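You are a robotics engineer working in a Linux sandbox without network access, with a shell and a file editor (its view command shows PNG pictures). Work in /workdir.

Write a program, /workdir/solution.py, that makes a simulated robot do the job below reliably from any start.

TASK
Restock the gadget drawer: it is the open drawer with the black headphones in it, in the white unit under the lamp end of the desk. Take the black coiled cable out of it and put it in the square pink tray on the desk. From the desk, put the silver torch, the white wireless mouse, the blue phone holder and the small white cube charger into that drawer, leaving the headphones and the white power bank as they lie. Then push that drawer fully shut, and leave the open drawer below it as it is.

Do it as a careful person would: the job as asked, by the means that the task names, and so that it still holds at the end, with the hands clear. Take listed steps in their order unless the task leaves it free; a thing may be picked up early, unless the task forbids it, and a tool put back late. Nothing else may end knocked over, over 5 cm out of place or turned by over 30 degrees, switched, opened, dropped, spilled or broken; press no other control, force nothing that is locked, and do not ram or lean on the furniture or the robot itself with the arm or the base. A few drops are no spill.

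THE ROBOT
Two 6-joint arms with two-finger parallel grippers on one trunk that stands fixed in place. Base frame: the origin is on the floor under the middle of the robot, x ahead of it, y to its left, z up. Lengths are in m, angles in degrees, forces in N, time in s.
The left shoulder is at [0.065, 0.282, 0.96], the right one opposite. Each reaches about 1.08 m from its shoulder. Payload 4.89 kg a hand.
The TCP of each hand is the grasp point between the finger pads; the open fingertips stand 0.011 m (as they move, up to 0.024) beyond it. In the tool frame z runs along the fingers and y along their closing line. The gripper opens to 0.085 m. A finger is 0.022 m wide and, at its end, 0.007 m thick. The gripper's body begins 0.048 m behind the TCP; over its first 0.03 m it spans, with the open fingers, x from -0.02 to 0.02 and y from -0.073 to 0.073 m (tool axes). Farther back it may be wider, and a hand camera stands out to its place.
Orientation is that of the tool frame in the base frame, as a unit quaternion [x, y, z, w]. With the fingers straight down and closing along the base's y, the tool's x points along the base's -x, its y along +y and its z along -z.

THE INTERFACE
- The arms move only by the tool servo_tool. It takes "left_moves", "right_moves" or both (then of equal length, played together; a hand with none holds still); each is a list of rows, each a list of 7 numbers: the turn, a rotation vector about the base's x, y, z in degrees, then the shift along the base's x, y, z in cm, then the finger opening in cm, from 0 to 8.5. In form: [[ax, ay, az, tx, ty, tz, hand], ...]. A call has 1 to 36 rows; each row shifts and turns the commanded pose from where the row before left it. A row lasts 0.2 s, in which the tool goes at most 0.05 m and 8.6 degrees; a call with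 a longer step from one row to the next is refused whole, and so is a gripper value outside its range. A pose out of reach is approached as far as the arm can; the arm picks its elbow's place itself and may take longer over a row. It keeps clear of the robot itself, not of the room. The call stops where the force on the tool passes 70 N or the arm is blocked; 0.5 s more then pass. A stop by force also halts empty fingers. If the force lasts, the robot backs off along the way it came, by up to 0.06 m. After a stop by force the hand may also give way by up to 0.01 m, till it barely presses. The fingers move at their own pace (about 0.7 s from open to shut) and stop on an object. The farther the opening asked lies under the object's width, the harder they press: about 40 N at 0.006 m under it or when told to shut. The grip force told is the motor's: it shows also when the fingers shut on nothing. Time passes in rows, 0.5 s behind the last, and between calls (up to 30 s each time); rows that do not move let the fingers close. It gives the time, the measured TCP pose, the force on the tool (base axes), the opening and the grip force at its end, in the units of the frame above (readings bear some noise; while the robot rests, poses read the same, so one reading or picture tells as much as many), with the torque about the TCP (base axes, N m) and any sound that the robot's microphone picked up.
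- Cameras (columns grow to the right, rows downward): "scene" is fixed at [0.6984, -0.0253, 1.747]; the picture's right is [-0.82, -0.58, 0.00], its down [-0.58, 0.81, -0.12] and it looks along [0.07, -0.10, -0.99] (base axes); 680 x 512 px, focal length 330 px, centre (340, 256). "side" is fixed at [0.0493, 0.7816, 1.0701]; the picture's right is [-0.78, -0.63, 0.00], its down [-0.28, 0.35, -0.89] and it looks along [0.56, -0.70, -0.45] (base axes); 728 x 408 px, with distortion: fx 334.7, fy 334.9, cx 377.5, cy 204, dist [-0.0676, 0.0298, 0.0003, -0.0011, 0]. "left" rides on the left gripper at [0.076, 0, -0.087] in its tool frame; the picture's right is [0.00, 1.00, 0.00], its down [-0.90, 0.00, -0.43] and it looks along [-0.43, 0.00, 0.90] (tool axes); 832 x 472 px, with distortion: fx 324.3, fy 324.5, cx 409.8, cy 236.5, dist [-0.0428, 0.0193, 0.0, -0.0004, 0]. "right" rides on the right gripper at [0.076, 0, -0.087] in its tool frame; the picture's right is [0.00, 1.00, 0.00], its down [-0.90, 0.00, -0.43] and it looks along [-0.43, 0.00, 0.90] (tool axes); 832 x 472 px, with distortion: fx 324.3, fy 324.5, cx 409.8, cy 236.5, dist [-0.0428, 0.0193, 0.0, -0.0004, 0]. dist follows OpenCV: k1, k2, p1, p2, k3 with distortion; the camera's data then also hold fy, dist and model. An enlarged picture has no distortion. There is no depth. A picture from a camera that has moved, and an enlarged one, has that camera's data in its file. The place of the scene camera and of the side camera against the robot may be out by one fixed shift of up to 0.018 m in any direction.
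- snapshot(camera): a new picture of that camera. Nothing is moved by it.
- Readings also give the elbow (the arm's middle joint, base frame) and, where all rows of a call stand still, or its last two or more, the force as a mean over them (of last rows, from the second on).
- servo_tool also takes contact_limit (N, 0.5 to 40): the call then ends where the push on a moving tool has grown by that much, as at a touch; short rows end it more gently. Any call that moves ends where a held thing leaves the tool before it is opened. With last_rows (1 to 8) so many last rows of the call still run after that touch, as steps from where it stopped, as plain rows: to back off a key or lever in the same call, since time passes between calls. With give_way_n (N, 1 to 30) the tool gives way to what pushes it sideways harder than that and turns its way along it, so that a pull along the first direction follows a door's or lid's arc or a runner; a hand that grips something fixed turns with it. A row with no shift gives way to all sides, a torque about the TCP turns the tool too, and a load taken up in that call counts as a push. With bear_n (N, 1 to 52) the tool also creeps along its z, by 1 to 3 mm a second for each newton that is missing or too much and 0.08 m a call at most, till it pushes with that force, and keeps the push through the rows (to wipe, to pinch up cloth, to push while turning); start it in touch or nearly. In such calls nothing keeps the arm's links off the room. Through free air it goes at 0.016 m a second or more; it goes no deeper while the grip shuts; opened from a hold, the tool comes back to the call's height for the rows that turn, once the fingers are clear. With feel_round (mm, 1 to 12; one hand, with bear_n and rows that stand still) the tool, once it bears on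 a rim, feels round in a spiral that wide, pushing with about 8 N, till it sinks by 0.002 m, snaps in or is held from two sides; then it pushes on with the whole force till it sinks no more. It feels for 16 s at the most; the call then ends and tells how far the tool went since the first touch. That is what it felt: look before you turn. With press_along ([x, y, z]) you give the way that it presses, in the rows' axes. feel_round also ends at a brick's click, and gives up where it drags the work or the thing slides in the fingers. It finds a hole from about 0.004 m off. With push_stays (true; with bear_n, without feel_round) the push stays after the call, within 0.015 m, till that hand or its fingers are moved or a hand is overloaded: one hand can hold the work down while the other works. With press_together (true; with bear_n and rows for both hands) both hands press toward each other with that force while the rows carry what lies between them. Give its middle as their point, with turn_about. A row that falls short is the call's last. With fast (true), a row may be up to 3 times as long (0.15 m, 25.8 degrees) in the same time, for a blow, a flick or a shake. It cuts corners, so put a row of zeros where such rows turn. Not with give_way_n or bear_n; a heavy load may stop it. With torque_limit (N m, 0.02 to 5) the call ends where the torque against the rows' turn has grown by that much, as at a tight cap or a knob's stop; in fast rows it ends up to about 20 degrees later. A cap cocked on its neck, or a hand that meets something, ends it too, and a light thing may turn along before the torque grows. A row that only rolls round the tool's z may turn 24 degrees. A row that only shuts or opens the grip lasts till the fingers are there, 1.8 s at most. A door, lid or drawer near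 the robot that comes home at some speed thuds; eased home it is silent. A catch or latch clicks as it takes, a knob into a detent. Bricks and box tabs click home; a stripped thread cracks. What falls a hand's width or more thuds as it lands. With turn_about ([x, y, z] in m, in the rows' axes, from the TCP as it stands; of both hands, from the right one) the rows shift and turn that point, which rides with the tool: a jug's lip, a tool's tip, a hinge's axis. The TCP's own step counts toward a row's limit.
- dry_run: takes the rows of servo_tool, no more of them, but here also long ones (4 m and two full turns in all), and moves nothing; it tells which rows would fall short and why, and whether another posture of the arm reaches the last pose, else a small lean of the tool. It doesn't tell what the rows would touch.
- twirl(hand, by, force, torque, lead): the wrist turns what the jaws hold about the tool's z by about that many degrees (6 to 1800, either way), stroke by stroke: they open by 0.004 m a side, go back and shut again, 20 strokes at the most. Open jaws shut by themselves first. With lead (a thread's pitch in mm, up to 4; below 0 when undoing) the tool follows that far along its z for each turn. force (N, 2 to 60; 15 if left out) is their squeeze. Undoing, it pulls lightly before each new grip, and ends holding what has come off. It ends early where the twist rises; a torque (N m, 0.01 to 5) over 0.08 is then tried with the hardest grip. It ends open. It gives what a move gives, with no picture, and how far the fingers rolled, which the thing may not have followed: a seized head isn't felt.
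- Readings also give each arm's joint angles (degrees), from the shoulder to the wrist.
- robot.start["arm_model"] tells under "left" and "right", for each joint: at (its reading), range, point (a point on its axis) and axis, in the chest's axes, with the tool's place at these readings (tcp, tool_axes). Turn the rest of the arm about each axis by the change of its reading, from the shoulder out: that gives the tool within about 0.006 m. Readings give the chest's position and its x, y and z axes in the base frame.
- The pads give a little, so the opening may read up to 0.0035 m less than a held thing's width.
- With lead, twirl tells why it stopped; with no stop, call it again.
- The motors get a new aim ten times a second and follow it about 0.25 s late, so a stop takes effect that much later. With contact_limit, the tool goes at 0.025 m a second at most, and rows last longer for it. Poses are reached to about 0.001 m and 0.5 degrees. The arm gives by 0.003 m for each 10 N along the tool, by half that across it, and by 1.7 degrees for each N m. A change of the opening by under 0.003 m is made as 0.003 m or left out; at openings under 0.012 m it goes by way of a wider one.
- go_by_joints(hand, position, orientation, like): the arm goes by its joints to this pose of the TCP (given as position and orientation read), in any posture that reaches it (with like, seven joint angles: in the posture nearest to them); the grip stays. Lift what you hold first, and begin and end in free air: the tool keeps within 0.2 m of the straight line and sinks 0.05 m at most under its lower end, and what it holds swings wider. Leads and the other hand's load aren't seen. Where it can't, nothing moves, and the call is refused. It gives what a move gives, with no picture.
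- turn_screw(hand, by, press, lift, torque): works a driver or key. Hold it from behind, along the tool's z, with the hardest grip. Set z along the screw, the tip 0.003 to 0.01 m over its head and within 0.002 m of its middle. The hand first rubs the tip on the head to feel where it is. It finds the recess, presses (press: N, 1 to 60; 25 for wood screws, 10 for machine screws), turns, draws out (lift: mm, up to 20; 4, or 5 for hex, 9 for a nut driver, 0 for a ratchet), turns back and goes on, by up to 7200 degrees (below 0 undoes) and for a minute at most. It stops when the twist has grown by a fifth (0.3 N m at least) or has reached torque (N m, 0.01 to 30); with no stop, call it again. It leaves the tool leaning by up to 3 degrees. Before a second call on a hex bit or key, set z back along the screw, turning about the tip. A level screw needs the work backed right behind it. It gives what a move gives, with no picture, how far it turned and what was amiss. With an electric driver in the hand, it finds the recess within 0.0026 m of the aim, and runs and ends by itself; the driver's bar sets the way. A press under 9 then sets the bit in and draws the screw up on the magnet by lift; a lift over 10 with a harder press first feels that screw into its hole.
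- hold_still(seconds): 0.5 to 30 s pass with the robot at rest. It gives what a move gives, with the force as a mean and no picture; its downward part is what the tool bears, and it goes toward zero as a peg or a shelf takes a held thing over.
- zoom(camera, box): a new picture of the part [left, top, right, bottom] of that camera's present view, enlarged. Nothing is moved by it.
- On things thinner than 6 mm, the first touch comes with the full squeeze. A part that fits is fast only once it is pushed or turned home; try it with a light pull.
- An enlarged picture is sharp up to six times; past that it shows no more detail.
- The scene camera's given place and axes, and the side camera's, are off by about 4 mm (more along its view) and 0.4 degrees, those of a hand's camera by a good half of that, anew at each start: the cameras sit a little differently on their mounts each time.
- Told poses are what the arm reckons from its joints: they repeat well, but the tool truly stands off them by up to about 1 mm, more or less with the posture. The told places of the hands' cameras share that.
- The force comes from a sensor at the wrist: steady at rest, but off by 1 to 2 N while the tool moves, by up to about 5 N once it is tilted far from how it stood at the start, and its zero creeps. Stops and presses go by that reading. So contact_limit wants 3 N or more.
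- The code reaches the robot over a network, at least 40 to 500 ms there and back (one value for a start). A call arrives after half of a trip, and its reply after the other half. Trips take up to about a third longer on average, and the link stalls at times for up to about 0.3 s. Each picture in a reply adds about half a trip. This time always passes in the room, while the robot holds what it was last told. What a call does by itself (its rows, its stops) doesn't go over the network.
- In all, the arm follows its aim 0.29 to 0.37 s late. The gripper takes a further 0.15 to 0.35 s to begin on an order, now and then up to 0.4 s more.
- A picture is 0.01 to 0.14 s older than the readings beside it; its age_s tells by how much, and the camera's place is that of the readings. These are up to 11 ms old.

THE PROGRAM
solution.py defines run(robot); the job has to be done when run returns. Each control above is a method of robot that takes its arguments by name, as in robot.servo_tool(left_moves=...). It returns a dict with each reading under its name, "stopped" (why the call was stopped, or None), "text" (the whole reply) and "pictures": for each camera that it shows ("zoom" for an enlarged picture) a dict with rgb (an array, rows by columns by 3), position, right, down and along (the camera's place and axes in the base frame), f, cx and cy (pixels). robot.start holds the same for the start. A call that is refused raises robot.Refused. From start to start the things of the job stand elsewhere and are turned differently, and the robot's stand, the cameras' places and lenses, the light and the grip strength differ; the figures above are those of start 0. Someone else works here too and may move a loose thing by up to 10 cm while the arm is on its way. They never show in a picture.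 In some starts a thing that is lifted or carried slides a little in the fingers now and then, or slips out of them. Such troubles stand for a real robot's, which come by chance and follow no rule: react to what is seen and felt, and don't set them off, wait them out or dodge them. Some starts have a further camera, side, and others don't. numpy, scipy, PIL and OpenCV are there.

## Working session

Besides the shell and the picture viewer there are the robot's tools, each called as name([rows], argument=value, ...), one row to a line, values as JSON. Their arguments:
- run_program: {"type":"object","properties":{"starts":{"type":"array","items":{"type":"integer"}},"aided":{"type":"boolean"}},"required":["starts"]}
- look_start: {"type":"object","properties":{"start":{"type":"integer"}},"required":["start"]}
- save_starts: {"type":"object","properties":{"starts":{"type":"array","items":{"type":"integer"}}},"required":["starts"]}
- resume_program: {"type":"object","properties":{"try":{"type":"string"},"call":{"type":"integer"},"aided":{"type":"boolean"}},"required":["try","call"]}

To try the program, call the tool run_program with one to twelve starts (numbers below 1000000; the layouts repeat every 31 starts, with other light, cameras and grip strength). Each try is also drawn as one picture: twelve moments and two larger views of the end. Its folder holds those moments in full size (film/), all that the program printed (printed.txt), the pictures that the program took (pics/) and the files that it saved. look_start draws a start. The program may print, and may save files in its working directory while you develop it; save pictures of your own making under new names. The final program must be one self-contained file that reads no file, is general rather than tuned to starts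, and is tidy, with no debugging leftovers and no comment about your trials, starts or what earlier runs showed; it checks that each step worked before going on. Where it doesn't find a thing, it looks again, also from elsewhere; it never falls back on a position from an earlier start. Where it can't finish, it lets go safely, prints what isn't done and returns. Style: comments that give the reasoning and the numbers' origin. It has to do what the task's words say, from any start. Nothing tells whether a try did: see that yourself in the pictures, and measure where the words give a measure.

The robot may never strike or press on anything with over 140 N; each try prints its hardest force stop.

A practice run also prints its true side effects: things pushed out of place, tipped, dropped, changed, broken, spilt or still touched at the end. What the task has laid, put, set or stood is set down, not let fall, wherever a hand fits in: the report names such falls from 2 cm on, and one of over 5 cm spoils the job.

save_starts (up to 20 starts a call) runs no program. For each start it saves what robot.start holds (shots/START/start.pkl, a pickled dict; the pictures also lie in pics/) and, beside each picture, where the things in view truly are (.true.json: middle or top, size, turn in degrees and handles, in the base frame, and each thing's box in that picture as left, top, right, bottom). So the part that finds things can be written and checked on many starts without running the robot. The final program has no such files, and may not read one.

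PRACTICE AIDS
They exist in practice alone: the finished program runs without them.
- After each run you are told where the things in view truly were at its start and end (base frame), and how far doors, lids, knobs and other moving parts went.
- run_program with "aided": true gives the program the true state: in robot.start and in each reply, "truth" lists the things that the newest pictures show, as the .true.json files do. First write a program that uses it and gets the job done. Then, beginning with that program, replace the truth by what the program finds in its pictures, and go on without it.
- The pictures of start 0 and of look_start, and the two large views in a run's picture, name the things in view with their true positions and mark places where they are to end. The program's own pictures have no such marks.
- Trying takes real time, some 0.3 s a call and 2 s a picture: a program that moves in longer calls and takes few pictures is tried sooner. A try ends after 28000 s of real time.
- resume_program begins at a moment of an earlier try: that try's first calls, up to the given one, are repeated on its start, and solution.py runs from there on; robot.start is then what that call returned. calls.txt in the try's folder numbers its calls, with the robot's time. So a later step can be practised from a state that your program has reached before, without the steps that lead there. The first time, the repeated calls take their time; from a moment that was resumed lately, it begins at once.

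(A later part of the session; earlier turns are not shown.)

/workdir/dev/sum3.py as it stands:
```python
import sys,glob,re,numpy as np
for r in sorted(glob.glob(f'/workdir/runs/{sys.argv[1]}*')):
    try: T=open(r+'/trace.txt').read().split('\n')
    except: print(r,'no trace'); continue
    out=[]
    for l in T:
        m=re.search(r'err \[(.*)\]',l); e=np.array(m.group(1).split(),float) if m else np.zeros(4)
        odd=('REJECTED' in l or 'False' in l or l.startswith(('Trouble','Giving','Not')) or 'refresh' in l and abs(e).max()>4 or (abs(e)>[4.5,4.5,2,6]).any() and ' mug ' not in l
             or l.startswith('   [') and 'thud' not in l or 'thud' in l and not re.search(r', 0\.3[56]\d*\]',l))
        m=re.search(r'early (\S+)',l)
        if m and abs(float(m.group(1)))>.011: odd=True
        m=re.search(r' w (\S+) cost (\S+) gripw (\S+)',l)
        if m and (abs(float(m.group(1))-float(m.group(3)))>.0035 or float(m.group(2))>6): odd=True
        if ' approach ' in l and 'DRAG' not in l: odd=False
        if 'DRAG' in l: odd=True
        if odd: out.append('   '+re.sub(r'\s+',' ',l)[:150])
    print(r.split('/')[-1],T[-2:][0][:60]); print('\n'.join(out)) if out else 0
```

run_program(starts=[114,117,118,119,120,121,122,123,124,125,126,127], aided=true)

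```text
start 114: the program ran to its end; ended at 414 s after 209 calls; force stops 0; side effects: none; picture: runs/030_start114/film.png
truly, at the start (base frame, m): coiled cable middle [0.485, 0.263, 0.294], turned -68.0 degrees; pink tray top [0.875, -0.12, 0.737], turned -90.0 degrees; torch middle [0.902, -0.537, 0.756], turned 22.0 degrees; inside of the left unit middle drawer top [0.625, 0.2, 0.287], turned -90.0 degrees; white wireless mouse middle [0.89, -0.343, 0.751], turned -119.0 degrees; blue phone holder middle [0.765, -0.005, 0.745], turned -45.0 degrees; small white charger middle [0.999, -0.011, 0.747], turned -155.0 degrees; left unit middle drawer middle [0.608, 0.2, 0.331], slid to 0.41 (shut 0.0, open 0.42); wireless mouse scroll wheel middle [0.877, -0.367, 0.756], turned to 0.0 degrees (shut 0.0, open 360.0); sticky notes middle [0.84, 0.28, 0.739], turned -82.0 degrees; pink tray middle [0.875, -0.12, 0.749], turned -90.0 degrees; marker pen middle [0.87, 0.14, 0.743], turned -20.0 degrees; lid middle [0.99, 0.31, 0.944], turned -90.0 degrees
truly, at the end (base frame, m): coiled cable middle [0.883, -0.114, 0.745], turned 154.0 degrees; pink tray top [0.875, -0.12, 0.737], turned -90.0 degrees; torch middle [0.888, 0.264, 0.309], turned 180.0 degrees; white wireless mouse middle [1.002, 0.198, 0.304], turned 0.0 degrees; blue phone holder middle [0.88, 0.205, 0.298], turned -91.0 degrees; small white charger middle [0.988, 0.126, 0.3], turned -180.0 degrees; left unit middle drawer middle [1.018, 0.2, 0.331], slid to -0.0 (shut 0.0, open 0.42)
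truly, parts that move: left unit middle drawer slides from 0 (shut) to 420 (open) mm: 410 at the start, -0 to 410 on the way, -0 at the end; wireless mouse scroll wheel turns from 0 (shut) to 360 (open) degrees: 0 at the start, 0 to 0 on the way, 0 at the end; tester key slides from 0 (shut) to 2 (open) mm: -0 at the start, -0 to -0 on the way, -0 at the end; battery charger switch slides from 0 (shut) to 12 (open) mm: 0 at the start, 0 to 0 on the way, 0 at the end; left unit second drawer slides from 0 (shut) to 420 (open) mm: 401.3 at the start, 401.3 to 401.3 on the way, 401.3 at the end; lavalier microphone box lid turns from 0 (shut) to 170 (open) degrees: -0 at the start, -0 to -0 on the way, -0 at the end; waste bin bail turns from 0 (shut) to 120 (open) degrees: -0 at the start, -0 to -0 on the way, -0 at the end; brown microphone carton lid turns from 0 (shut) to 170 (open) degrees: -0 at the start, -0 to -0 on the way, -0 at the end
The drawer is restocked and shut.

start 117: the program ran to its end; ended at 408 s after 192 calls; force stops 0; side effects: none; picture: runs/030_start117/film.png
truly, at the start (base frame, m): coiled cable middle [0.442, 0.376, 0.294], turned 64.0 degrees; pink tray top [0.825, -0.02, 0.737], turned -90.0 degrees; torch middle [0.821, -0.334, 0.756], turned 105.0 degrees; inside of the left unit middle drawer top [0.575, 0.3, 0.287], turned -90.0 degrees; white wireless mouse middle [0.885, -0.149, 0.751], turned -10.0 degrees; blue phone holder middle [0.725, 0.117, 0.745], turned 72.0 degrees; small white charger middle [0.829, 0.148, 0.747], turned -150.0 degrees; left unit middle drawer middle [0.558, 0.3, 0.331], slid to 0.41 (shut 0.0, open 0.42); sticky notes middle [0.79, 0.38, 0.739], turned -82.0 degrees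; lid middle [0.94, 0.41, 0.944], turned -90.0 degrees; marker pen middle [0.82, 0.24, 0.743], turned -20.0 degrees; water bottle middle [0.94, 0.41, 0.84], turned -90.0 degrees; pink tray middle [0.825, -0.02, 0.749], turned -90.0 degrees
truly, at the end (base frame, m): coiled cable middle [0.818, -0.014, 0.745], turned -27.0 degrees; pink tray top [0.825, -0.02, 0.737], turned -90.0 degrees; torch middle [0.863, 0.368, 0.309], turned -1.0 degrees; white wireless mouse middle [0.954, 0.29, 0.304], turned 0.0 degrees; blue phone holder middle [0.834, 0.308, 0.298], turned 180.0 degrees; small white charger middle [0.949, 0.194, 0.3], turned -90.0 degrees; left unit middle drawer middle [0.968, 0.3, 0.331], slid to -0.0 (shut 0.0, open 0.42)
truly, parts that move: left unit middle drawer slides from 0 (shut) to 420 (open) mm: 410 at the start, -0 to 410 on the way, -0 at the end; wireless mouse scroll wheel turns from 0 (shut) to 360 (open) degrees: 0 at the start, 0 to 0 on the way, 0 at the end; tester key slides from 0 (shut) to 2 (open) mm: -0 at the start, -0 to -0 on the way, -0 at the end; battery charger switch slides from 0 (shut) to 12 (open) mm: 0 at the start, 0 to 0 on the way, 0 at the end; left unit second drawer slides from 0 (shut) to 420 (open) mm: 401.3 at the start, 401.3 to 401.3 on the way, 401.3 at the end; lavalier microphone box lid turns from 0 (shut) to 170 (open) degrees: -0 at the start, -0 to -0 on the way, -0 at the end; waste bin bail turns from 0 (shut) to 120 (open) degrees: -0 at the start, -0 to -0 on the way, -0 at the end; left unit top drawer slides from 0 (shut) to 420 (open) mm: 0 at the start, 0 to 0 on the way, 0 at the end
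The drawer is restocked and shut.

start 118: the program ran to its end; ended at 376 s after 191 calls; force stops 0; side effects: none; picture: runs/030_start118/film.png
truly, at the start (base frame, m): coiled cable middle [0.41, 0.381, 0.294], turned 29.0 degrees; pink tray top [0.875, -0.02, 0.737], turned -90.0 degrees; torch middle [0.922, -0.214, 0.756], turned -65.0 degrees; inside of the left unit middle drawer top [0.625, 0.3, 0.287], turned -90.0 degrees; white wireless mouse middle [0.771, -0.155, 0.751], turned 96.0 degrees; blue phone holder middle [0.989, 0.111, 0.745], turned 39.0 degrees; small white charger middle [0.881, 0.166, 0.747], turned 61.0 degrees; left unit middle drawer middle [0.608, 0.3, 0.331], slid to 0.41 (shut 0.0, open 0.42); wireless mouse scroll wheel middle [0.768, -0.128, 0.756], turned to 0.0 degrees (shut 0.0, open 360.0); sticky notes middle [0.84, 0.38, 0.739], turned -82.0 degrees; marker pen middle [0.87, 0.24, 0.743], turned -20.0 degrees; pink tray middle [0.875, -0.02, 0.749], turned -90.0 degrees
truly, at the end (base frame, m): coiled cable middle [0.88, -0.02, 0.745], turned 150.0 degrees; pink tray top [0.875, -0.02, 0.737], turned -90.0 degrees; torch middle [0.891, 0.367, 0.309], turned 0.0 degrees; white wireless mouse middle [1.005, 0.299, 0.304], turned 180.0 degrees; blue phone holder middle [0.888, 0.309, 0.298], turned 92.0 degrees; small white charger middle [0.996, 0.227, 0.3], turned 0.0 degrees; left unit middle drawer middle [1.018, 0.3, 0.331], slid to 0.0 (shut 0.0, open 0.42)
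truly, parts that move: left unit middle drawer slides from 0 (shut) to 420 (open) mm: 410 at the start, -0 to 410 on the way, 0 at the end; wireless mouse scroll wheel turns from 0 (shut) to 360 (open) degrees: 0 at the start, 0 to 0 on the way, -0 at the end; tester key slides from 0 (shut) to 2 (open) mm: -0 at the start, -0 to -0 on the way, -0 at the end; battery charger switch slides from 0 (shut) to 12 (open) mm: 0 at the start, 0 to 0 on the way, 0 at the end; left unit top drawer slides from 0 (shut) to 420 (open) mm: 0 at the start, 0 to 0 on the way, 0 at the end; left unit second drawer slides from 0 (shut) to 420 (open) mm: 401.3 at the start, 401.3 to 401.3 on the way, 401.3 at the end; lavalier microphone box lid turns from 0 (shut) to 170 (open) degrees: -0 at the start, -0 to -0 on the way, -0 at the end; waste bin bail turns from 0 (shut) to 120 (open) degrees: -0 at the start, -0 to -0 on the way, -0 at the end
Trouble: the small white cube charger is not where it was
The drawer is restocked and shut.

start 119: the program ran to its end; ended at 354 s after 178 calls; force stops 0; side effects: none; picture: runs/030_start119/film.png
truly, at the start (base frame, m): coiled cable middle [0.387, 0.228, 0.294], turned 166.0 degrees; pink tray top [0.825, -0.12, 0.737], turned -90.0 degrees; torch middle [0.831, -0.416, 0.756], turned -129.0 degrees; inside of the left unit middle drawer top [0.575, 0.2, 0.287], turned -90.0 degrees; white wireless mouse middle [0.765, -0.25, 0.751], turned -90.0 degrees; blue phone holder middle [0.919, 0.035, 0.745], turned 75.0 degrees; small white charger middle [0.708, 0.06, 0.747], turned 149.0 degrees; left unit middle drawer middle [0.558, 0.2, 0.331], slid to 0.41 (shut 0.0, open 0.42); wireless mouse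 scroll wheel middle [0.765, -0.277, 0.756], turned to 0.0 degrees (shut 0.0, open 360.0); sticky notes middle [0.79, 0.28, 0.739], turned -82.0 degrees; lid middle [0.94, 0.31, 0.944], turned -90.0 degrees; water bottle middle [0.94, 0.31, 0.84], turned -90.0 degrees; pink tray middle [0.825, -0.12, 0.749], turned -90.0 degrees; marker pen middle [0.82, 0.14, 0.743], turned -20.0 degrees; rechargeable battery middle [0.997, -0.5, 0.745], turned -94.0 degrees; mug middle [1.0, 0.2, 0.781], turned 50.0 degrees
truly, at the end (base frame, m): coiled cable middle [0.815, -0.125, 0.745], turned -31.0 degrees; pink tray top [0.825, -0.12, 0.737], turned -90.0 degrees; torch middle [0.835, 0.258, 0.309], turned 180.0 degrees; white wireless mouse middle [0.948, 0.197, 0.304], turned -3.0 degrees; blue phone holder middle [0.827, 0.197, 0.298], turned 0.0 degrees; small white charger middle [0.946, 0.091, 0.3], turned -90.0 degrees; left unit middle drawer middle [0.968, 0.2, 0.331], slid to -0.0 (shut 0.0, open 0.42)
truly, parts that move: left unit middle drawer slides from 0 (shut) to 420 (open) mm: 410 at the start, -0 to 410 on the way, -0 at the end; wireless mouse scroll wheel turns from 0 (shut) to 360 (open) degrees: 0 at the start, 0 to 0 on the way, 0 at the end; tester key slides from 0 (shut) to 2 (open) mm: -0 at the start, -0 to -0 on the way, -0 at the end; battery charger switch slides from 0 (shut) to 12 (open) mm: 0 at the start, 0 to 0 on the way, 0 at the end; left unit second drawer slides from 0 (shut) to 420 (open) mm: 401.3 at the start, 401.3 to 401.3 on the way, 401.3 at the end; waste bin bail turns from 0 (shut) to 120 (open) degrees: -0 at the start, -0 to -0 on the way, -0 at the end; left unit top drawer slides from 0 (shut) to 420 (open) mm: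 0 at the start, 0 to 0 on the way, 0 at the end; left unit fourth drawer slides from 0 (shut) to 420 (open) mm: 0 at the start, 0 to 0 on the way, 0 at the end
Trouble: the black coiled cable slipped out of the fingers
The drawer is restocked and shut.

start 120: the program ran to its end; ended at 343 s after 162 calls; force stops 0; side effects: none; picture: runs/030_start120/film.png
truly, at the start (base frame, m): coiled cable middle [0.518, 0.321, 0.294], turned -96.0 degrees; pink tray top [0.875, -0.07, 0.737], turned -90.0 degrees; torch middle [0.81, -0.386, 0.756], turned -18.0 degrees; inside of the left unit middle drawer top [0.625, 0.25, 0.287], turned -90.0 degrees; white wireless mouse middle [0.848, -0.221, 0.751], turned -51.0 degrees; blue phone holder middle [0.992, 0.067, 0.745], turned -69.0 degrees; small white charger middle [0.813, 0.08, 0.747], turned -72.0 degrees; left unit middle drawer middle [0.608, 0.25, 0.331], slid to 0.41 (shut 0.0, open 0.42); lid middle [0.99, 0.36, 0.944], turned -90.0 degrees; sticky notes middle [0.84, 0.33, 0.739], turned -82.0 degrees; water bottle middle [0.99, 0.36, 0.84], turned -90.0 degrees; marker pen middle [0.87, 0.19, 0.743], turned -20.0 degrees; wireless mouse scroll wheel middle [0.865, -0.242, 0.756], turned to 0.0 degrees (shut 0.0, open 360.0); mug middle [1.05, 0.25, 0.781], turned 50.0 degrees; pink tray middle [0.875, -0.07, 0.749], turned -90.0 degrees
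truly, at the end (base frame, m): coiled cable middle [0.881, -0.076, 0.745], turned 150.0 degrees; pink tray top [0.875, -0.07, 0.737], turned -90.0 degrees; torch middle [0.903, 0.309, 0.309], turned -1.0 degrees; white wireless mouse middle [0.998, 0.23, 0.304], turned -94.0 degrees; blue phone holder middle [0.888, 0.25, 0.298], turned 2.0 degrees; small white charger middle [1.008, 0.141, 0.3], turned -91.0 degrees; left unit middle drawer middle [1.018, 0.25, 0.331], slid to 0.0 (shut 0.0, open 0.42)
truly, parts that move: left unit middle drawer slides from 0 (shut) to 420 (open) mm: 410 at the start, -0 to 410 on the way, 0 at the end; wireless mouse scroll wheel turns from 0 (shut) to 360 (open) degrees: 0 at the start, 0 to 0 on the way, 0 at the end; tester key slides from 0 (shut) to 2 (open) mm: -0 at the start, -0 to -0 on the way, -0 at the end; battery charger switch slides from 0 (shut) to 12 (open) mm: 0 at the start, 0 to 0 on the way, 0 at the end; watch band box lid turns from 0 (shut) to 170 (open) degrees: -0 at the start, -0 to -0 on the way, -0 at the end; left unit second drawer slides from 0 (shut) to 420 (open) mm: 401.3 at the start, 401.3 to 401.3 on the way, 401.3 at the end; waste bin bail turns from 0 (shut) to 120 (open) degrees: -0 at the start, -0 to -0 on the way, -0 at the end; left unit top drawer slides from 0 (shut) to 420 (open) mm: 0 at the start, 0 to 0 on the way, 0 at the end
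The drawer is restocked and shut.

start 121: the program ran to its end; ended at 461 s after 202 calls; force stops 0; side effects: none; picture: runs/030_start121/film.png
truly, at the start (base frame, m): coiled cable middle [0.481, 0.266, 0.294], turned -180.0 degrees; pink tray top [0.875, -0.12, 0.737], turned -90.0 degrees; torch middle [0.864, -0.45, 0.756], turned 112.0 degrees; inside of the left unit middle drawer top [0.625, 0.2, 0.287], turned -90.0 degrees; white wireless mouse middle [0.815, -0.25, 0.751], turned -90.0 degrees; blue phone holder middle [0.79, -0.003, 0.745], turned -136.0 degrees; small white charger middle [0.951, 0.03, 0.747], turned 61.0 degrees; left unit middle drawer middle [0.608, 0.2, 0.331], slid to 0.41 (shut 0.0, open 0.42); wireless mouse scroll wheel middle [0.815, -0.277, 0.756], turned to 0.0 degrees (shut 0.0, open 360.0); pink tray middle [0.875, -0.12, 0.749], turned -90.0 degrees; sticky notes middle [0.84, 0.28, 0.739], turned -82.0 degrees; lid middle [0.99, 0.31, 0.944], turned -90.0 degrees; marker pen middle [0.87, 0.14, 0.743], turned -20.0 degrees; water bottle middle [0.99, 0.31, 0.84], turned -90.0 degrees
truly, at the end (base frame, m): coiled cable middle [0.864, -0.117, 0.745], turned 23.0 degrees; pink tray top [0.875, -0.12, 0.737], turned -90.0 degrees; torch middle [0.893, 0.265, 0.309], turned 179.0 degrees; white wireless mouse middle [0.999, 0.199, 0.304], turned 0.0 degrees; blue phone holder middle [0.885, 0.205, 0.298], turned -180.0 degrees; small white charger middle [0.993, 0.128, 0.3], turned 0.0 degrees; left unit middle drawer middle [1.018, 0.2, 0.331], slid to -0.0 (shut 0.0, open 0.42)
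truly, parts that move: left unit middle drawer slides from 0 (shut) to 420 (open) mm: 410 at the start, -0 to 410 on the way, -0 at the end; wireless mouse scroll wheel turns from 0 (shut) to 360 (open) degrees: 0 at the start, 0 to 0 on the way, -0 at the end; tester key slides from 0 (shut) to 2 (open) mm: -0 at the start, -0 to -0 on the way, -0 at the end; battery charger switch slides from 0 (shut) to 12 (open) mm: 0 at the start, 0 to 0 on the way, 0 at the end; left unit second drawer slides from 0 (shut) to 420 (open) mm: 401.3 at the start, 401.3 to 401.3 on the way, 401.3 at the end; waste bin bail turns from 0 (shut) to 120 (open) degrees: -0 at the start, -0 to -0 on the way, -0 at the end; left unit top drawer slides from 0 (shut) to 420 (open) mm: 0 at the start, 0 to 0 on the way, 0 at the end; left unit fourth drawer slides from 0 (shut) to 420 (open) mm: 0 at the start, 0 to 0 on the way, 0 at the end
The drawer is restocked and shut.

start 122: the program ran to its end; ended at 389 s after 183 calls; force stops 0; side effects: none; picture: runs/030_start122/film.png
truly, at the start (base frame, m): coiled cable middle [0.465, 0.293, 0.294], turned -94.0 degrees; pink tray top [0.875, -0.07, 0.737], turned -90.0 degrees; torch middle [0.96, -0.418, 0.756], turned -89.0 degrees; inside of the left unit middle drawer top [0.625, 0.25, 0.287], turned -90.0 degrees; white wireless mouse middle [0.797, -0.279, 0.751], turned -97.0 degrees; blue phone holder middle [0.861, 0.04, 0.745], turned 90.0 degrees; small white charger middle [0.963, 0.114, 0.747], turned -161.0 degrees; left unit middle drawer middle [0.608, 0.25, 0.331], slid to 0.41 (shut 0.0, open 0.42); wireless mouse scroll wheel middle [0.794, -0.306, 0.756], turned to 0.0 degrees (shut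 0.0, open 360.0); pink tray middle [0.875, -0.07, 0.749], turned -90.0 degrees; sticky notes middle [0.84, 0.33, 0.739], turned -82.0 degrees; lid middle [0.99, 0.36, 0.944], turned -90.0 degrees; marker pen middle [0.87, 0.19, 0.743], turned -20.0 degrees
truly, at the end (base frame, m): coiled cable middle [0.87, -0.069, 0.745], turned -29.0 degrees; pink tray top [0.875, -0.07, 0.737], turned -90.0 degrees; torch middle [0.885, 0.317, 0.309], turned -1.0 degrees; white wireless mouse middle [0.988, 0.249, 0.304], turned 180.0 degrees; blue phone holder middle [0.881, 0.257, 0.298], turned 89.0 degrees; small white charger middle [0.987, 0.179, 0.3], turned 179.0 degrees; left unit middle drawer middle [1.018, 0.25, 0.331], slid to -0.0 (shut 0.0, open 0.42)
truly, parts that move: left unit middle drawer slides from 0 (shut) to 420 (open) mm: 410 at the start, -0 to 410 on the way, -0 at the end; wireless mouse scroll wheel turns from 0 (shut) to 360 (open) degrees: 0 at the start, 0 to 0 on the way, 0 at the end; tester key slides from 0 (shut) to 2 (open) mm: -0 at the start, -0 to -0 on the way, -0 at the end; battery charger switch slides from 0 (shut) to 12 (open) mm: 0 at the start, 0 to 0 on the way, 0 at the end; left unit second drawer slides from 0 (shut) to 420 (open) mm: 401.3 at the start, 401.3 to 401.3 on the way, 401.3 at the end; waste bin bail turns from 0 (shut) to 120 (open) degrees: -0 at the start, -0 to -0 on the way, -0 at the end; left unit top drawer slides from 0 (shut) to 420 (open) mm: 0 at the start, 0 to 0 on the way, 0 at the end; left unit fourth drawer slides from 0 (shut) to 420 (open) mm: 0 at the start, 0 to 0 on the way, 0 at the end
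The drawer is restocked and shut.

start 123: the program ran to its end; ended at 400 s after 205 calls; force stops 0; side effects: none; picture: runs/030_start123/film.png
truly, at the start (base frame, m): coiled cable middle [0.549, 0.288, 0.294], turned 96.0 degrees; pink tray top [0.875, -0.07, 0.737], turned -90.0 degrees; torch middle [0.809, -0.371, 0.756], turned 172.0 degrees; inside of the left unit middle drawer top [0.625, 0.25, 0.287], turned -90.0 degrees; white wireless mouse middle [0.897, -0.264, 0.751], turned -140.0 degrees; blue phone holder middle [0.812, 0.045, 0.745], turned -64.0 degrees; small white charger middle [0.989, -0.151, 0.747], turned -149.0 degrees; left unit middle drawer middle [0.608, 0.25, 0.331], slid to 0.41 (shut 0.0, open 0.42); lid middle [0.99, 0.36, 0.944], turned -90.0 degrees; sticky notes middle [0.84, 0.33, 0.739], turned -82.0 degrees; marker pen middle [0.87, 0.19, 0.743], turned -20.0 degrees; water bottle middle [0.99, 0.36, 0.84], turned -90.0 degrees; pink tray middle [0.875, -0.07, 0.749], turned -90.0 degrees; wireless mouse scroll wheel middle [0.876, -0.282, 0.756], turned to 0.0 degrees (shut 0.0, open 360.0); mug middle [1.05, 0.25, 0.781], turned 50.0 degrees
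truly, at the end (base frame, m): coiled cable middle [0.868, -0.063, 0.745], turned -28.0 degrees; pink tray top [0.875, -0.07, 0.737], turned -90.0 degrees; torch middle [0.891, 0.315, 0.309], turned 179.0 degrees; white wireless mouse middle [0.992, 0.249, 0.304], turned 180.0 degrees; blue phone holder middle [0.883, 0.254, 0.298], turned -90.0 degrees; small white charger middle [0.998, 0.177, 0.3], turned 180.0 degrees; left unit middle drawer middle [1.018, 0.25, 0.331], slid to 0.0 (shut 0.0, open 0.42)
truly, parts that move: left unit middle drawer slides from 0 (shut) to 420 (open) mm: 410 at the start, -0 to 410 on the way, 0 at the end; wireless mouse scroll wheel turns from 0 (shut) to 360 (open) degrees: 0 at the start, 0 to 0 on the way, -0 at the end; tester key slides from 0 (shut) to 2 (open) mm: -0 at the start, -0 to -0 on the way, -0 at the end; battery charger switch slides from 0 (shut) to 12 (open) mm: 0 at the start, 0 to 0 on the way, 0 at the end; left unit second drawer slides from 0 (shut) to 420 (open) mm: 401.3 at the start, 401.3 to 401.3 on the way, 401.3 at the end; left unit fourth drawer slides from 0 (shut) to 420 (open) mm: 0 at the start, 0 to 0 on the way, 0 at the end; waste bin bail turns from 0 (shut) to 120 (open) degrees: -0 at the start, -0 to -0 on the way, -0 at the end; left unit top drawer slides from 0 (shut) to 420 (open) mm: 0 at the start, 0 to 0 on the way, 0 at the end
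The drawer is restocked and shut.

start 124: the program ran to its end; ended at 363 s after 182 calls; force stops 0; side effects: none; picture: runs/030_start124/film.png
truly, at the start (base frame, m): coiled cable middle [0.413, 0.305, 0.294], turned -104.0 degrees; pink tray top [0.875, -0.07, 0.737], turned -90.0 degrees; torch middle [0.834, -0.46, 0.756], turned 18.0 degrees; inside of the left unit middle drawer top [0.625, 0.25, 0.287], turned -90.0 degrees; white wireless mouse middle [0.976, -0.226, 0.751], turned 101.0 degrees; blue phone holder middle [0.863, 0.039, 0.745], turned 4.0 degrees; small white charger middle [0.949, 0.114, 0.747], turned 153.0 degrees; left unit middle drawer middle [0.608, 0.25, 0.331], slid to 0.41 (shut 0.0, open 0.42); sticky notes middle [0.84, 0.33, 0.739], turned -82.0 degrees; pink tray middle [0.875, -0.07, 0.749], turned -90.0 degrees; marker pen middle [0.87, 0.19, 0.743], turned -20.0 degrees; wireless mouse scroll wheel middle [0.971, -0.2, 0.756], turned to 0.0 degrees (shut 0.0, open 360.0)
truly, at the end (base frame, m): coiled cable middle [0.864, -0.072, 0.745], turned 36.0 degrees; pink tray top [0.875, -0.07, 0.737], turned -90.0 degrees; torch middle [0.884, 0.316, 0.309], turned 0.0 degrees; white wireless mouse middle [0.997, 0.249, 0.304], turned 0.0 degrees; blue phone holder middle [0.876, 0.256, 0.298], turned -179.0 degrees; small white charger middle [0.985, 0.178, 0.3], turned -180.0 degrees; left unit middle drawer middle [1.018, 0.25, 0.331], slid to -0.0 (shut 0.0, open 0.42)
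truly, parts that move: left unit middle drawer slides from 0 (shut) to 420 (open) mm: 410 at the start, -0 to 410 on the way, -0 at the end; wireless mouse scroll wheel turns from 0 (shut) to 360 (open) degrees: 0 at the start, 0 to 0 on the way, -0 at the end; tester key slides from 0 (shut) to 2 (open) mm: -0 at the start, -0 to -0 on the way, -0 at the end; battery charger switch slides from 0 (shut) to 12 (open) mm: 0 at the start, 0 to 0 on the way, 0 at the end; left unit second drawer slides from 0 (shut) to 420 (open) mm: 401.3 at the start, 401.3 to 401.3 on the way, 401.3 at the end; waste bin bail turns from 0 (shut) to 120 (open) degrees: -0 at the start, -0 to -0 on the way, -0 at the end; left unit top drawer slides from 0 (shut) to 420 (open) mm: 0 at the start, 0 to 0 on the way, 0 at the end; left unit fourth drawer slides from 0 (shut) to 420 (open) mm: 0 at the start, 0 to 0 on the way, 0 at the end
The drawer is restocked and shut.

start 125: the program ran to its end; ended at 420 s after 203 calls; force stops 0; side effects: none; picture: runs/030_start125/film.png
truly, at the start (base frame, m): coiled cable middle [0.431, 0.217, 0.294], turned -11.0 degrees; pink tray top [0.875, -0.12, 0.737], turned -90.0 degrees; torch middle [0.797, -0.379, 0.756], turned 150.0 degrees; inside of the left unit middle drawer top [0.625, 0.2, 0.287], turned -90.0 degrees; white wireless mouse middle [0.791, -0.256, 0.751], turned 174.0 degrees; blue phone holder middle [0.779, 0.037, 0.745], turned -169.0 degrees; small white charger middle [0.764, -0.096, 0.747], turned 179.0 degrees; left unit middle drawer middle [0.608, 0.2, 0.331], slid to 0.41 (shut 0.0, open 0.42); wireless mouse scroll wheel middle [0.764, -0.253, 0.756], turned to 0.0 degrees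 (shut 0.0, open 360.0); pink tray middle [0.875, -0.12, 0.749], turned -90.0 degrees; sticky notes middle [0.84, 0.28, 0.739], turned -82.0 degrees; marker pen middle [0.87, 0.14, 0.743], turned -20.0 degrees; lid middle [0.99, 0.31, 0.944], turned -90.0 degrees
truly, at the end (base frame, m): coiled cable middle [0.881, -0.118, 0.745], turned 149.0 degrees; pink tray top [0.875, -0.12, 0.737], turned -90.0 degrees; torch middle [0.912, 0.264, 0.309], turned 178.0 degrees; white wireless mouse middle [1.005, 0.193, 0.304], turned -180.0 degrees; blue phone holder middle [0.884, 0.199, 0.298], turned 91.0 degrees; small white charger middle [1.003, 0.092, 0.3], turned -91.0 degrees; left unit middle drawer middle [1.018, 0.2, 0.331], slid to -0.0 (shut 0.0, open 0.42)
truly, parts that move: left unit middle drawer slides from 0 (shut) to 420 (open) mm: 410 at the start, -0 to 410 on the way, -0 at the end; wireless mouse scroll wheel turns from 0 (shut) to 360 (open) degrees: 0 at the start, 0 to 0 on the way, 0 at the end; tester key slides from 0 (shut) to 2 (open) mm: -0 at the start, -0 to -0 on the way, -0 at the end; battery charger switch slides from 0 (shut) to 12 (open) mm: 0 at the start, 0 to 0 on the way, 0 at the end; left unit second drawer slides from 0 (shut) to 420 (open) mm: 401.3 at the start, 401.3 to 401.3 on the way, 401.3 at the end; lavalier microphone box lid turns from 0 (shut) to 170 (open) degrees: -0 at the start, -0 to -0 on the way, -0 at the end; waste bin bail turns from 0 (shut) to 120 (open) degrees: -0 at the start, -0 to -0 on the way, -0 at the end; left unit top drawer slides from 0 (shut) to 420 (open) mm: 0 at the start, 0 to 0 on the way, 0 at the end
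The drawer is restocked and shut.

start 126: the program ran to its end; ended at 327 s after 171 calls; force stops 0; side effects: none; picture: runs/030_start126/film.png
truly, at the start (base frame, m): coiled cable middle [0.419, 0.314, 0.294], turned -140.0 degrees; pink tray top [0.775, -0.07, 0.737], turned -90.0 degrees; torch middle [0.718, -0.43, 0.756], turned -156.0 degrees; inside of the left unit middle drawer top [0.525, 0.25, 0.287], turned -90.0 degrees; white wireless mouse middle [0.715, -0.2, 0.751], turned -90.0 degrees; blue phone holder middle [0.695, 0.041, 0.745], turned -95.0 degrees; small white charger middle [0.898, -0.019, 0.747], turned 24.0 degrees; left unit middle drawer middle [0.508, 0.25, 0.331], slid to 0.41 (shut 0.0, open 0.42); lid middle [0.89, 0.36, 0.944], turned -90.0 degrees; wireless mouse scroll wheel middle [0.715, -0.227, 0.756], turned to 0.0 degrees (shut 0.0, open 360.0); water bottle middle [0.89, 0.36, 0.84], turned -90.0 degrees; sticky notes middle [0.74, 0.33, 0.739], turned -82.0 degrees; pink tray middle [0.775, -0.07, 0.749], turned -90.0 degrees; marker pen middle [0.77, 0.19, 0.743], turned -20.0 degrees; mug middle [0.95, 0.25, 0.781], turned 50.0 degrees
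truly, at the end (base frame, m): coiled cable middle [0.78, -0.066, 0.745], turned -150.0 degrees; pink tray top [0.775, -0.07, 0.737], turned -90.0 degrees; torch middle [0.797, 0.308, 0.309], turned 179.0 degrees; white wireless mouse middle [0.91, 0.249, 0.304], turned -2.0 degrees; blue phone holder middle [0.788, 0.248, 0.298], turned 89.0 degrees; small white charger middle [0.901, 0.176, 0.3], turned 0.0 degrees; left unit middle drawer middle [0.918, 0.25, 0.331], slid to -0.0 (shut 0.0, open 0.42); sticky notes middle [0.74, 0.33, 0.739], turned -82.0 degrees
truly, parts that move: left unit middle drawer slides from 0 (shut) to 420 (open) mm: 410 at the start, -0 to 410 on the way, -0 at the end; wireless mouse scroll wheel turns from 0 (shut) to 360 (open) degrees: 0 at the start, 0 to 0 on the way, 0 at the end; tester key slides from 0 (shut) to 2 (open) mm: -0 at the start, -0 to -0 on the way, -0 at the end; battery charger switch slides from 0 (shut) to 12 (open) mm: 0 at the start, 0 to 0 on the way, 0 at the end; left unit second drawer slides from 0 (shut) to 420 (open) mm: 401.3 at the start, 401.3 to 401.3 on the way, 401.3 at the end; lavalier microphone box lid turns from 0 (shut) to 170 (open) degrees: -0 at the start, -0 to -0 on the way, -0 at the end; waste bin bail turns from 0 (shut) to 120 (open) degrees: -0 at the start, -0 to -0 on the way, -0 at the end; left unit top drawer slides from 0 (shut) to 420 (open) mm: 0 at the start, 0 to 0 on the way, 0 at the end
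The drawer is restocked and shut.

start 127: the program ran to its end; ended at 436 s after 216 calls; force stops 0; side effects: none; picture: runs/030_start127/film.png
truly, at the start (base frame, m): coiled cable middle [0.48, 0.39, 0.294], turned 152.0 degrees; pink tray top [0.825, -0.02, 0.737], turned -90.0 degrees; torch middle [0.766, -0.235, 0.756], turned 104.0 degrees; inside of the left unit middle drawer top [0.575, 0.3, 0.287], turned -90.0 degrees; white wireless mouse middle [0.907, -0.341, 0.751], turned -74.0 degrees; blue phone holder middle [0.733, 0.123, 0.745], turned 131.0 degrees; small white charger middle [0.94, -0.046, 0.747], turned 51.0 degrees; left unit middle drawer middle [0.558, 0.3, 0.331], slid to 0.41 (shut 0.0, open 0.42); pink tray middle [0.825, -0.02, 0.749], turned -90.0 degrees; sticky notes middle [0.79, 0.38, 0.739], turned -82.0 degrees; marker pen middle [0.82, 0.24, 0.743], turned -20.0 degrees; lid middle [0.94, 0.41, 0.944], turned -90.0 degrees; wireless mouse scroll wheel middle [0.914, -0.367, 0.756], turned to 0.0 degrees (shut 0.0, open 360.0); water bottle middle [0.94, 0.41, 0.84], turned -90.0 degrees
truly, at the end (base frame, m): coiled cable middle [0.817, -0.04, 0.745], turned -6.0 degrees; pink tray top [0.825, -0.02, 0.737], turned -90.0 degrees; torch middle [0.882, 0.364, 0.309], turned 179.0 degrees; white wireless mouse middle [0.958, 0.289, 0.304], turned -1.0 degrees; blue phone holder middle [0.84, 0.299, 0.298], turned -89.0 degrees; left unit middle drawer middle [0.968, 0.3, 0.331], slid to -0.0 (shut 0.0, open 0.42)
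truly, parts that move: left unit middle drawer slides from 0 (shut) to 420 (open) mm: 410 at the start, -0 to 410 on the way, -0 at the end; wireless mouse scroll wheel turns from 0 (shut) to 360 (open) degrees: 0 at the start, 0 to 0 on the way, 0 at the end; tester key slides from 0 (shut) to 2 (open) mm: -0 at the start, -0 to -0 on the way, -0 at the end; battery charger switch slides from 0 (shut) to 12 (open) mm: 0 at the start, 0 to 0 on the way, 0 at the end; left unit second drawer slides from 0 (shut) to 420 (open) mm: 401.3 at the start, 401.3 to 401.3 on the way, 401.3 at the end; brown microphone carton lid turns from 0 (shut) to 170 (open) degrees: -0 at the start, -0 to -0 on the way, -0 at the end; waste bin bail turns from 0 (shut) to 120 (open) degrees: -0 at the start, -0 to -0 on the way, -0 at the end; left unit top drawer slides from 0 (shut) to 420 (open) mm: 0 at the start, 0 to 0 on the way, 0 at the end
Trouble: the left hand has no clear way
The drawer is restocked and shut.
```

```bash
cd /workdir; python3 dev/sum3.py 030; grep -B12 -A8 "no clear" runs/030_start127/trace.txt | sed 's/  */ /g' | cut -c1-220; tail -12 runs/030_start127/trace.txt | sed 's/  */ /g' | cut -c1-160
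```

```text
030_start114 The drawer is restocked and shut.
   [39] t=67.0 still_there cable False
   [68] t=118.9 take torch right stance [ 0.9 -0.538 0.761] [23. 14. 0.] open 0.041 w 0.03 cost 9.2 gripw 0.0295
030_start117 The drawer is restocked and shut.
   [78] t=152.9 still_there torch False
030_start118 The drawer is restocked and shut.
    note update charger [ 0.869 0.176 0.734 215.988] 0.34 REJECTED err [-12. 9.5 0. 155. ]
   Trouble: the small white cube charger is not where it was
030_start119 The drawer is restocked and shut.
    [44] t=70.3 left at [0.4021, 0.2532, 0.515] F [-0.8, -0.2, -0.6] w 0.0 | stopped in row 8 (left hand): the held thing left the tool; the commanded po
   Trouble: the black coiled cable slipped out of the fingers
030_start120 The drawer is restocked and shut.
    note refresh power bank [ 0.496 0.141 0.287 -0.368] 0.44 REJECTED err [ 26.1 -29.2 0. -3.4]
030_start121 The drawer is restocked and shut.
030_start122 The drawer is restocked and shut.
030_start123 The drawer is restocked and shut.
    note survey charger [ 0.989 -0.152 0.734 210.583] 0.45 REJECTED err [-0. -0.5 0. -0.4]
030_start124 The drawer is restocked and shut.
030_start125 The drawer is restocked and shut.
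030_start126 The drawer is restocked and shut.
    note survey bottle [ 0.89 0.355 0.734 -0.716] 0.90 ok err [-0.1 -5.3 0. 0.3]
   [39] t=61.2 still_there cable False
030_start127 The drawer is restocked and shut.
   Trouble: the left hand has no clear way
   [156] t=297.6 approach charger right stance [ 0.942 -0.045 0.783] [51. 14. 0.] open 0.012 w 0.012 cost 13.8 gripw 0.012 DRAG [ 0. -0.05]
 note survey mouse [ 0.908 -0.342 0.734 285.124] 0.58 ok err [ 0.6 -0.5 0. -0.9]
 note survey torch [ 0.766 -0.236 0.734 103.92 ] 0.62 ok err [ 0.2 -1.1 0. -0.1]
 note survey charger [ 0.941 -0.045 0.734 53.599] 0.53 ok err [1.4 0.6 0. 2.6]
 note survey headphones [ 0.652 0.3 0.287 360.279] 0.57 ok err [1.5 0. 0. 0.3]
 note survey power bank [0.421 0.22 0.287 3.115] 0.78 ok err [ 1. -0.5 0. 0.1]
 note survey cable [ 0.48 0.39 0.287 152.64 ] 0.81 ok err [0. 0. 0. 0.6]
 note update cable [ 0.48 0.39 0.287 152.64 ] 0.78 ok err [0.5 0. 0. 0.6]
[39] t=65.0 still_there cable True
[39] t=65.0 approach cable left stance [0.505 0.351 0.315] [363. -14. -0.] open 0.037 w 0.013 cost 0.7 gripw 0.0368
[42] t=71.3 take cable left stance [0.505 0.352 0.315] [ 3. -14. -0.] open 0.037 w 0.013 cost 0.7 gripw 0.0132
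 release cable [ 0.818 -0.038 0.738 354. ] early 0.0002
 note confirm cable [ 0.818 -0.038 0.738 353.589] 0.67 ok err [ 1.3 1.6 0. -0.4]
Trouble: the left hand has no clear way
 note survey torch [ 0.766 -0.236 0.734 104.25 ] 0.64 ok err [-0.3 -1.1 0. 0.2]
 note update torch [ 0.767 -0.236 0.734 104.25 ] 0.78 ok err [ 1.1 -0.6 0. 0.2]
[79] t=137.8 still_there torch True
[79] t=137.8 approach torch left stance [ 0.767 -0.233 0.762] [284. 21. 0.] open 0.054 w 0.03 cost 0.7 gripw 0.054
[82] t=145.9 take torch left stance [ 0.766 -0.235 0.763] [-76. 21. -0.] open 0.054 w 0.03 cost 0.7 gripw 0.0296
 release torch [ 0.451 0.366 0.287 180. ] early 0.0001
 note confirm torch [ 0.451 0.364 0.287 179.34 ] 0.83 ok err [1.5 0. 0. 0.3]
 note update mouse [ 0.907 -0.342 0.734 285.707] 0.82 ok err [ 0.1 -0.5 0. -0.3]
 note confirm charger [ 0.77 0.089 0.734 40.229] 0.81 ok err [ 0.8 -0.6 0. 0.2]
 note update charger [ 0.769 0.09 0.734 40.057] 0.78 ok err [0.3 0.4 0. 0.1]
[186] t=350.6 still_there charger True
[186] t=350.6 approach charger left stance [0.772 0.093 0.762] [220. -14. 0.] open 0.052 w 0.028 cost 0.5 gripw 0.052
[189] t=357.4 take charger left stance [0.772 0.092 0.761] [-140. -14. 0.] open 0.052 w 0.028 cost 0.5 gripw 0.028
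 release charger [ 0.535 0.186 0.287 270. ] early -0.0001
 note confirm charger [ 0.536 0.186 0.287 265.676] 0.60 ok err [ 2. -0.5 0. -4.3]
 note confirm cable [ 0.818 -0.039 0.738 354. ] 0.65 ok err [0.8 1.1 0. 0. ]
 [212] t=426.6 left at [0.6755, 0.2994, 0.3607] F [0.7, -0.2, 1.5] w 0.0 | stopped in row 33 (left hand): the force on the tool changed by as much as was asked;
[214] t=430.0 drawer_gap 1.734723475976807e-17
[214] t=430.0 shut_drawer 
The drawer is restocked and shut.
```

```bash
cd /workdir; export OMP_NUM_THREADS=1; sed -n 40,62p runs/030_start127/servo.txt | cut -c1-150; cat dev/t23.py; grep -l "no clear way" runs/0[12]*/printed.txt
```

```text
85 158.1 left [0.4498, 0.3645, 0.3711] F [0.0, -0.1, -0.9] w 0.0296 24.1 ask 1.7 rows 15 
87 159.7 left [0.4497, 0.3644, 0.3564] F [0.3, -0.8, -0.4] w 0.0296 24.2 ask 1.7 rows 2 
88 163.0 left [0.4506, 0.3646, 0.3163] F [0.3, -0.6, -0.9] w 0.0296 23.3 ask 1.7 rows 13 stopped in row 13 (left hand): the force on the tool changed 
89 164.4 left [0.4496, 0.3642, 0.3164] F [0.3, -0.4, 1.2] w 0.042 0.1 ask 4.2 rows 1 
90 166.3 left [0.4506, 0.3647, 0.3659] F [0.0, 0.0, 1.0] w 0.042 0.0 ask 4.2 rows 5 
91 167.7 left [0.4223, 0.3656, 0.4411] F [0.1, -0.3, 0.9] w 0.042 0.0 ask 4.2 rows 3 
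94 176.4 left [0.4499, 0.5455, 0.9994] F [-0.1, -0.4, 0.4] w 0.042 0.0 ask 4.2 rows 32 
96 180.8 right [0.9064, -0.3375, 0.8758] F [-0.4, -0.6, 0.0] w 0.0852 0.0 ask 8.5 rows 16 
98 183.3 right [0.9054, -0.3379, 0.8101] F [-0.2, 0.2, 0.5] w 0.0852 0.0 ask 8.4 rows 4 
100 187.4 right [0.9054, -0.3377, 0.7559] F [0.3, -0.2, 0.3] w 0.0852 0.1 ask 8.4 rows 15 
101 188.8 right [0.9054, -0.3377, 0.7561] F [-0.5, -0.3, 0.7] w 0.0608 23.7 ask 4.7 rows 1 
102 190.5 right [0.9053, -0.3378, 0.785] F [-0.9, -0.3, -1.0] w 0.0608 23.4 ask 4.7 rows 4 
104 194.4 right [0.7564, -0.1476, 0.812] F [-0.1, -0.2, -0.4] w 0.0608 23.7 ask 4.7 rows 13 
106 196.1 right [0.7552, -0.148, 0.7956] F [0.1, -0.1, -0.9] w 0.0608 23.6 ask 4.7 rows 2 
107 199.4 right [0.7555, -0.1478, 0.7559] F [-0.2, 0.0, 0.6] w 0.0608 23.6 ask 4.7 rows 13 stopped in row 13 (right hand): the force on the tool chang
108 200.8 right [0.7554, -0.1478, 0.7559] F [-0.6, -0.1, 0.4] w 0.0728 0.0 ask 7.3 rows 1 
109 202.6 right [0.7553, -0.1478, 0.8061] F [0.3, -0.7, -0.3] w 0.0728 0.0 ask 7.3 rows 5 
110 204.0 right [0.7551, -0.1477, 0.8859] F [-0.3, -0.1, 0.4] w 0.0728 0.1 ask 7.3 rows 3 
113 209.4 right [0.4498, -0.5456, 0.9993] F [0.0, -0.1, 0.3] w 0.0728 0.0 ask 7.3 rows 17 
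115 214.6 left [0.7434, -0.1386, 0.876] F [0.3, -0.2, 1.3] w 0.0852 0.1 ask 8.5 rows 21 
117 217.1 left [0.7502, -0.1416, 0.8117] F [0.0, -0.2, 1.3] w 0.0852 0.0 ask 8.4 rows 4 
119 221.4 left [0.7565, -0.1458, 0.7571] F [0.2, 0.4, 1.3] w 0.0852 0.0 ask 8.4 rows 16 
120 223.0 left [0.7565, -0.1459, 0.7572] F [0.1, -0.2, 1.3] w 0.0608 23.3 ask 4.7 rows 1 
import sys,os; src=open('/workdir/dev/fz.py').read().split("if __name__")[0]; exec(src)
P=builtins.print
_tr=Job.travel
def tr(self,arm,goal,held=None):
    try: _tr(self,arm,goal,held)
    except Stuck as e:
        if 'clear way' in str(e):
            w=self.room.heights(); P('NOWAY',arm.stance.round(3),'->',goal.round(3),held and held.name,arm.room(w,arm.stance[None],arm.opening))
            p=next(routes(arm,self.room,arm.stance,goal,(0.85,)));S=sampled(p,.015); c,r=arm.room(w,S,arm.opening,None,.015); P('   ',c[:8].round(1),r[:8].round(3))
        raise
Job.travel=tr
_pl=placings
def placings(arm,g,t,w):
    c=_pl(arm,g,t,w)
    if sys._getframe(1).f_code.co_name=='lay': P('lay',g.name,g.stance[3:].round(),len(c),np.isfinite(c).sum(),c.min().round(1),t[0][c.argmin()].round(3),'blocked',len(sys._getframe(1).f_locals['blocked']))
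    return c
w=World(int(sys.argv[1]),.15,.08); run(w); P({n:(p-np.r_[w.true.drawer[:2],0,0]).round(3).tolist() for n,p in w.true.poses.items() if p[2]<.5})
P(*w.log,sep='\n')
runs/018_start44/printed.txt
runs/025_start89/printed.txt
```

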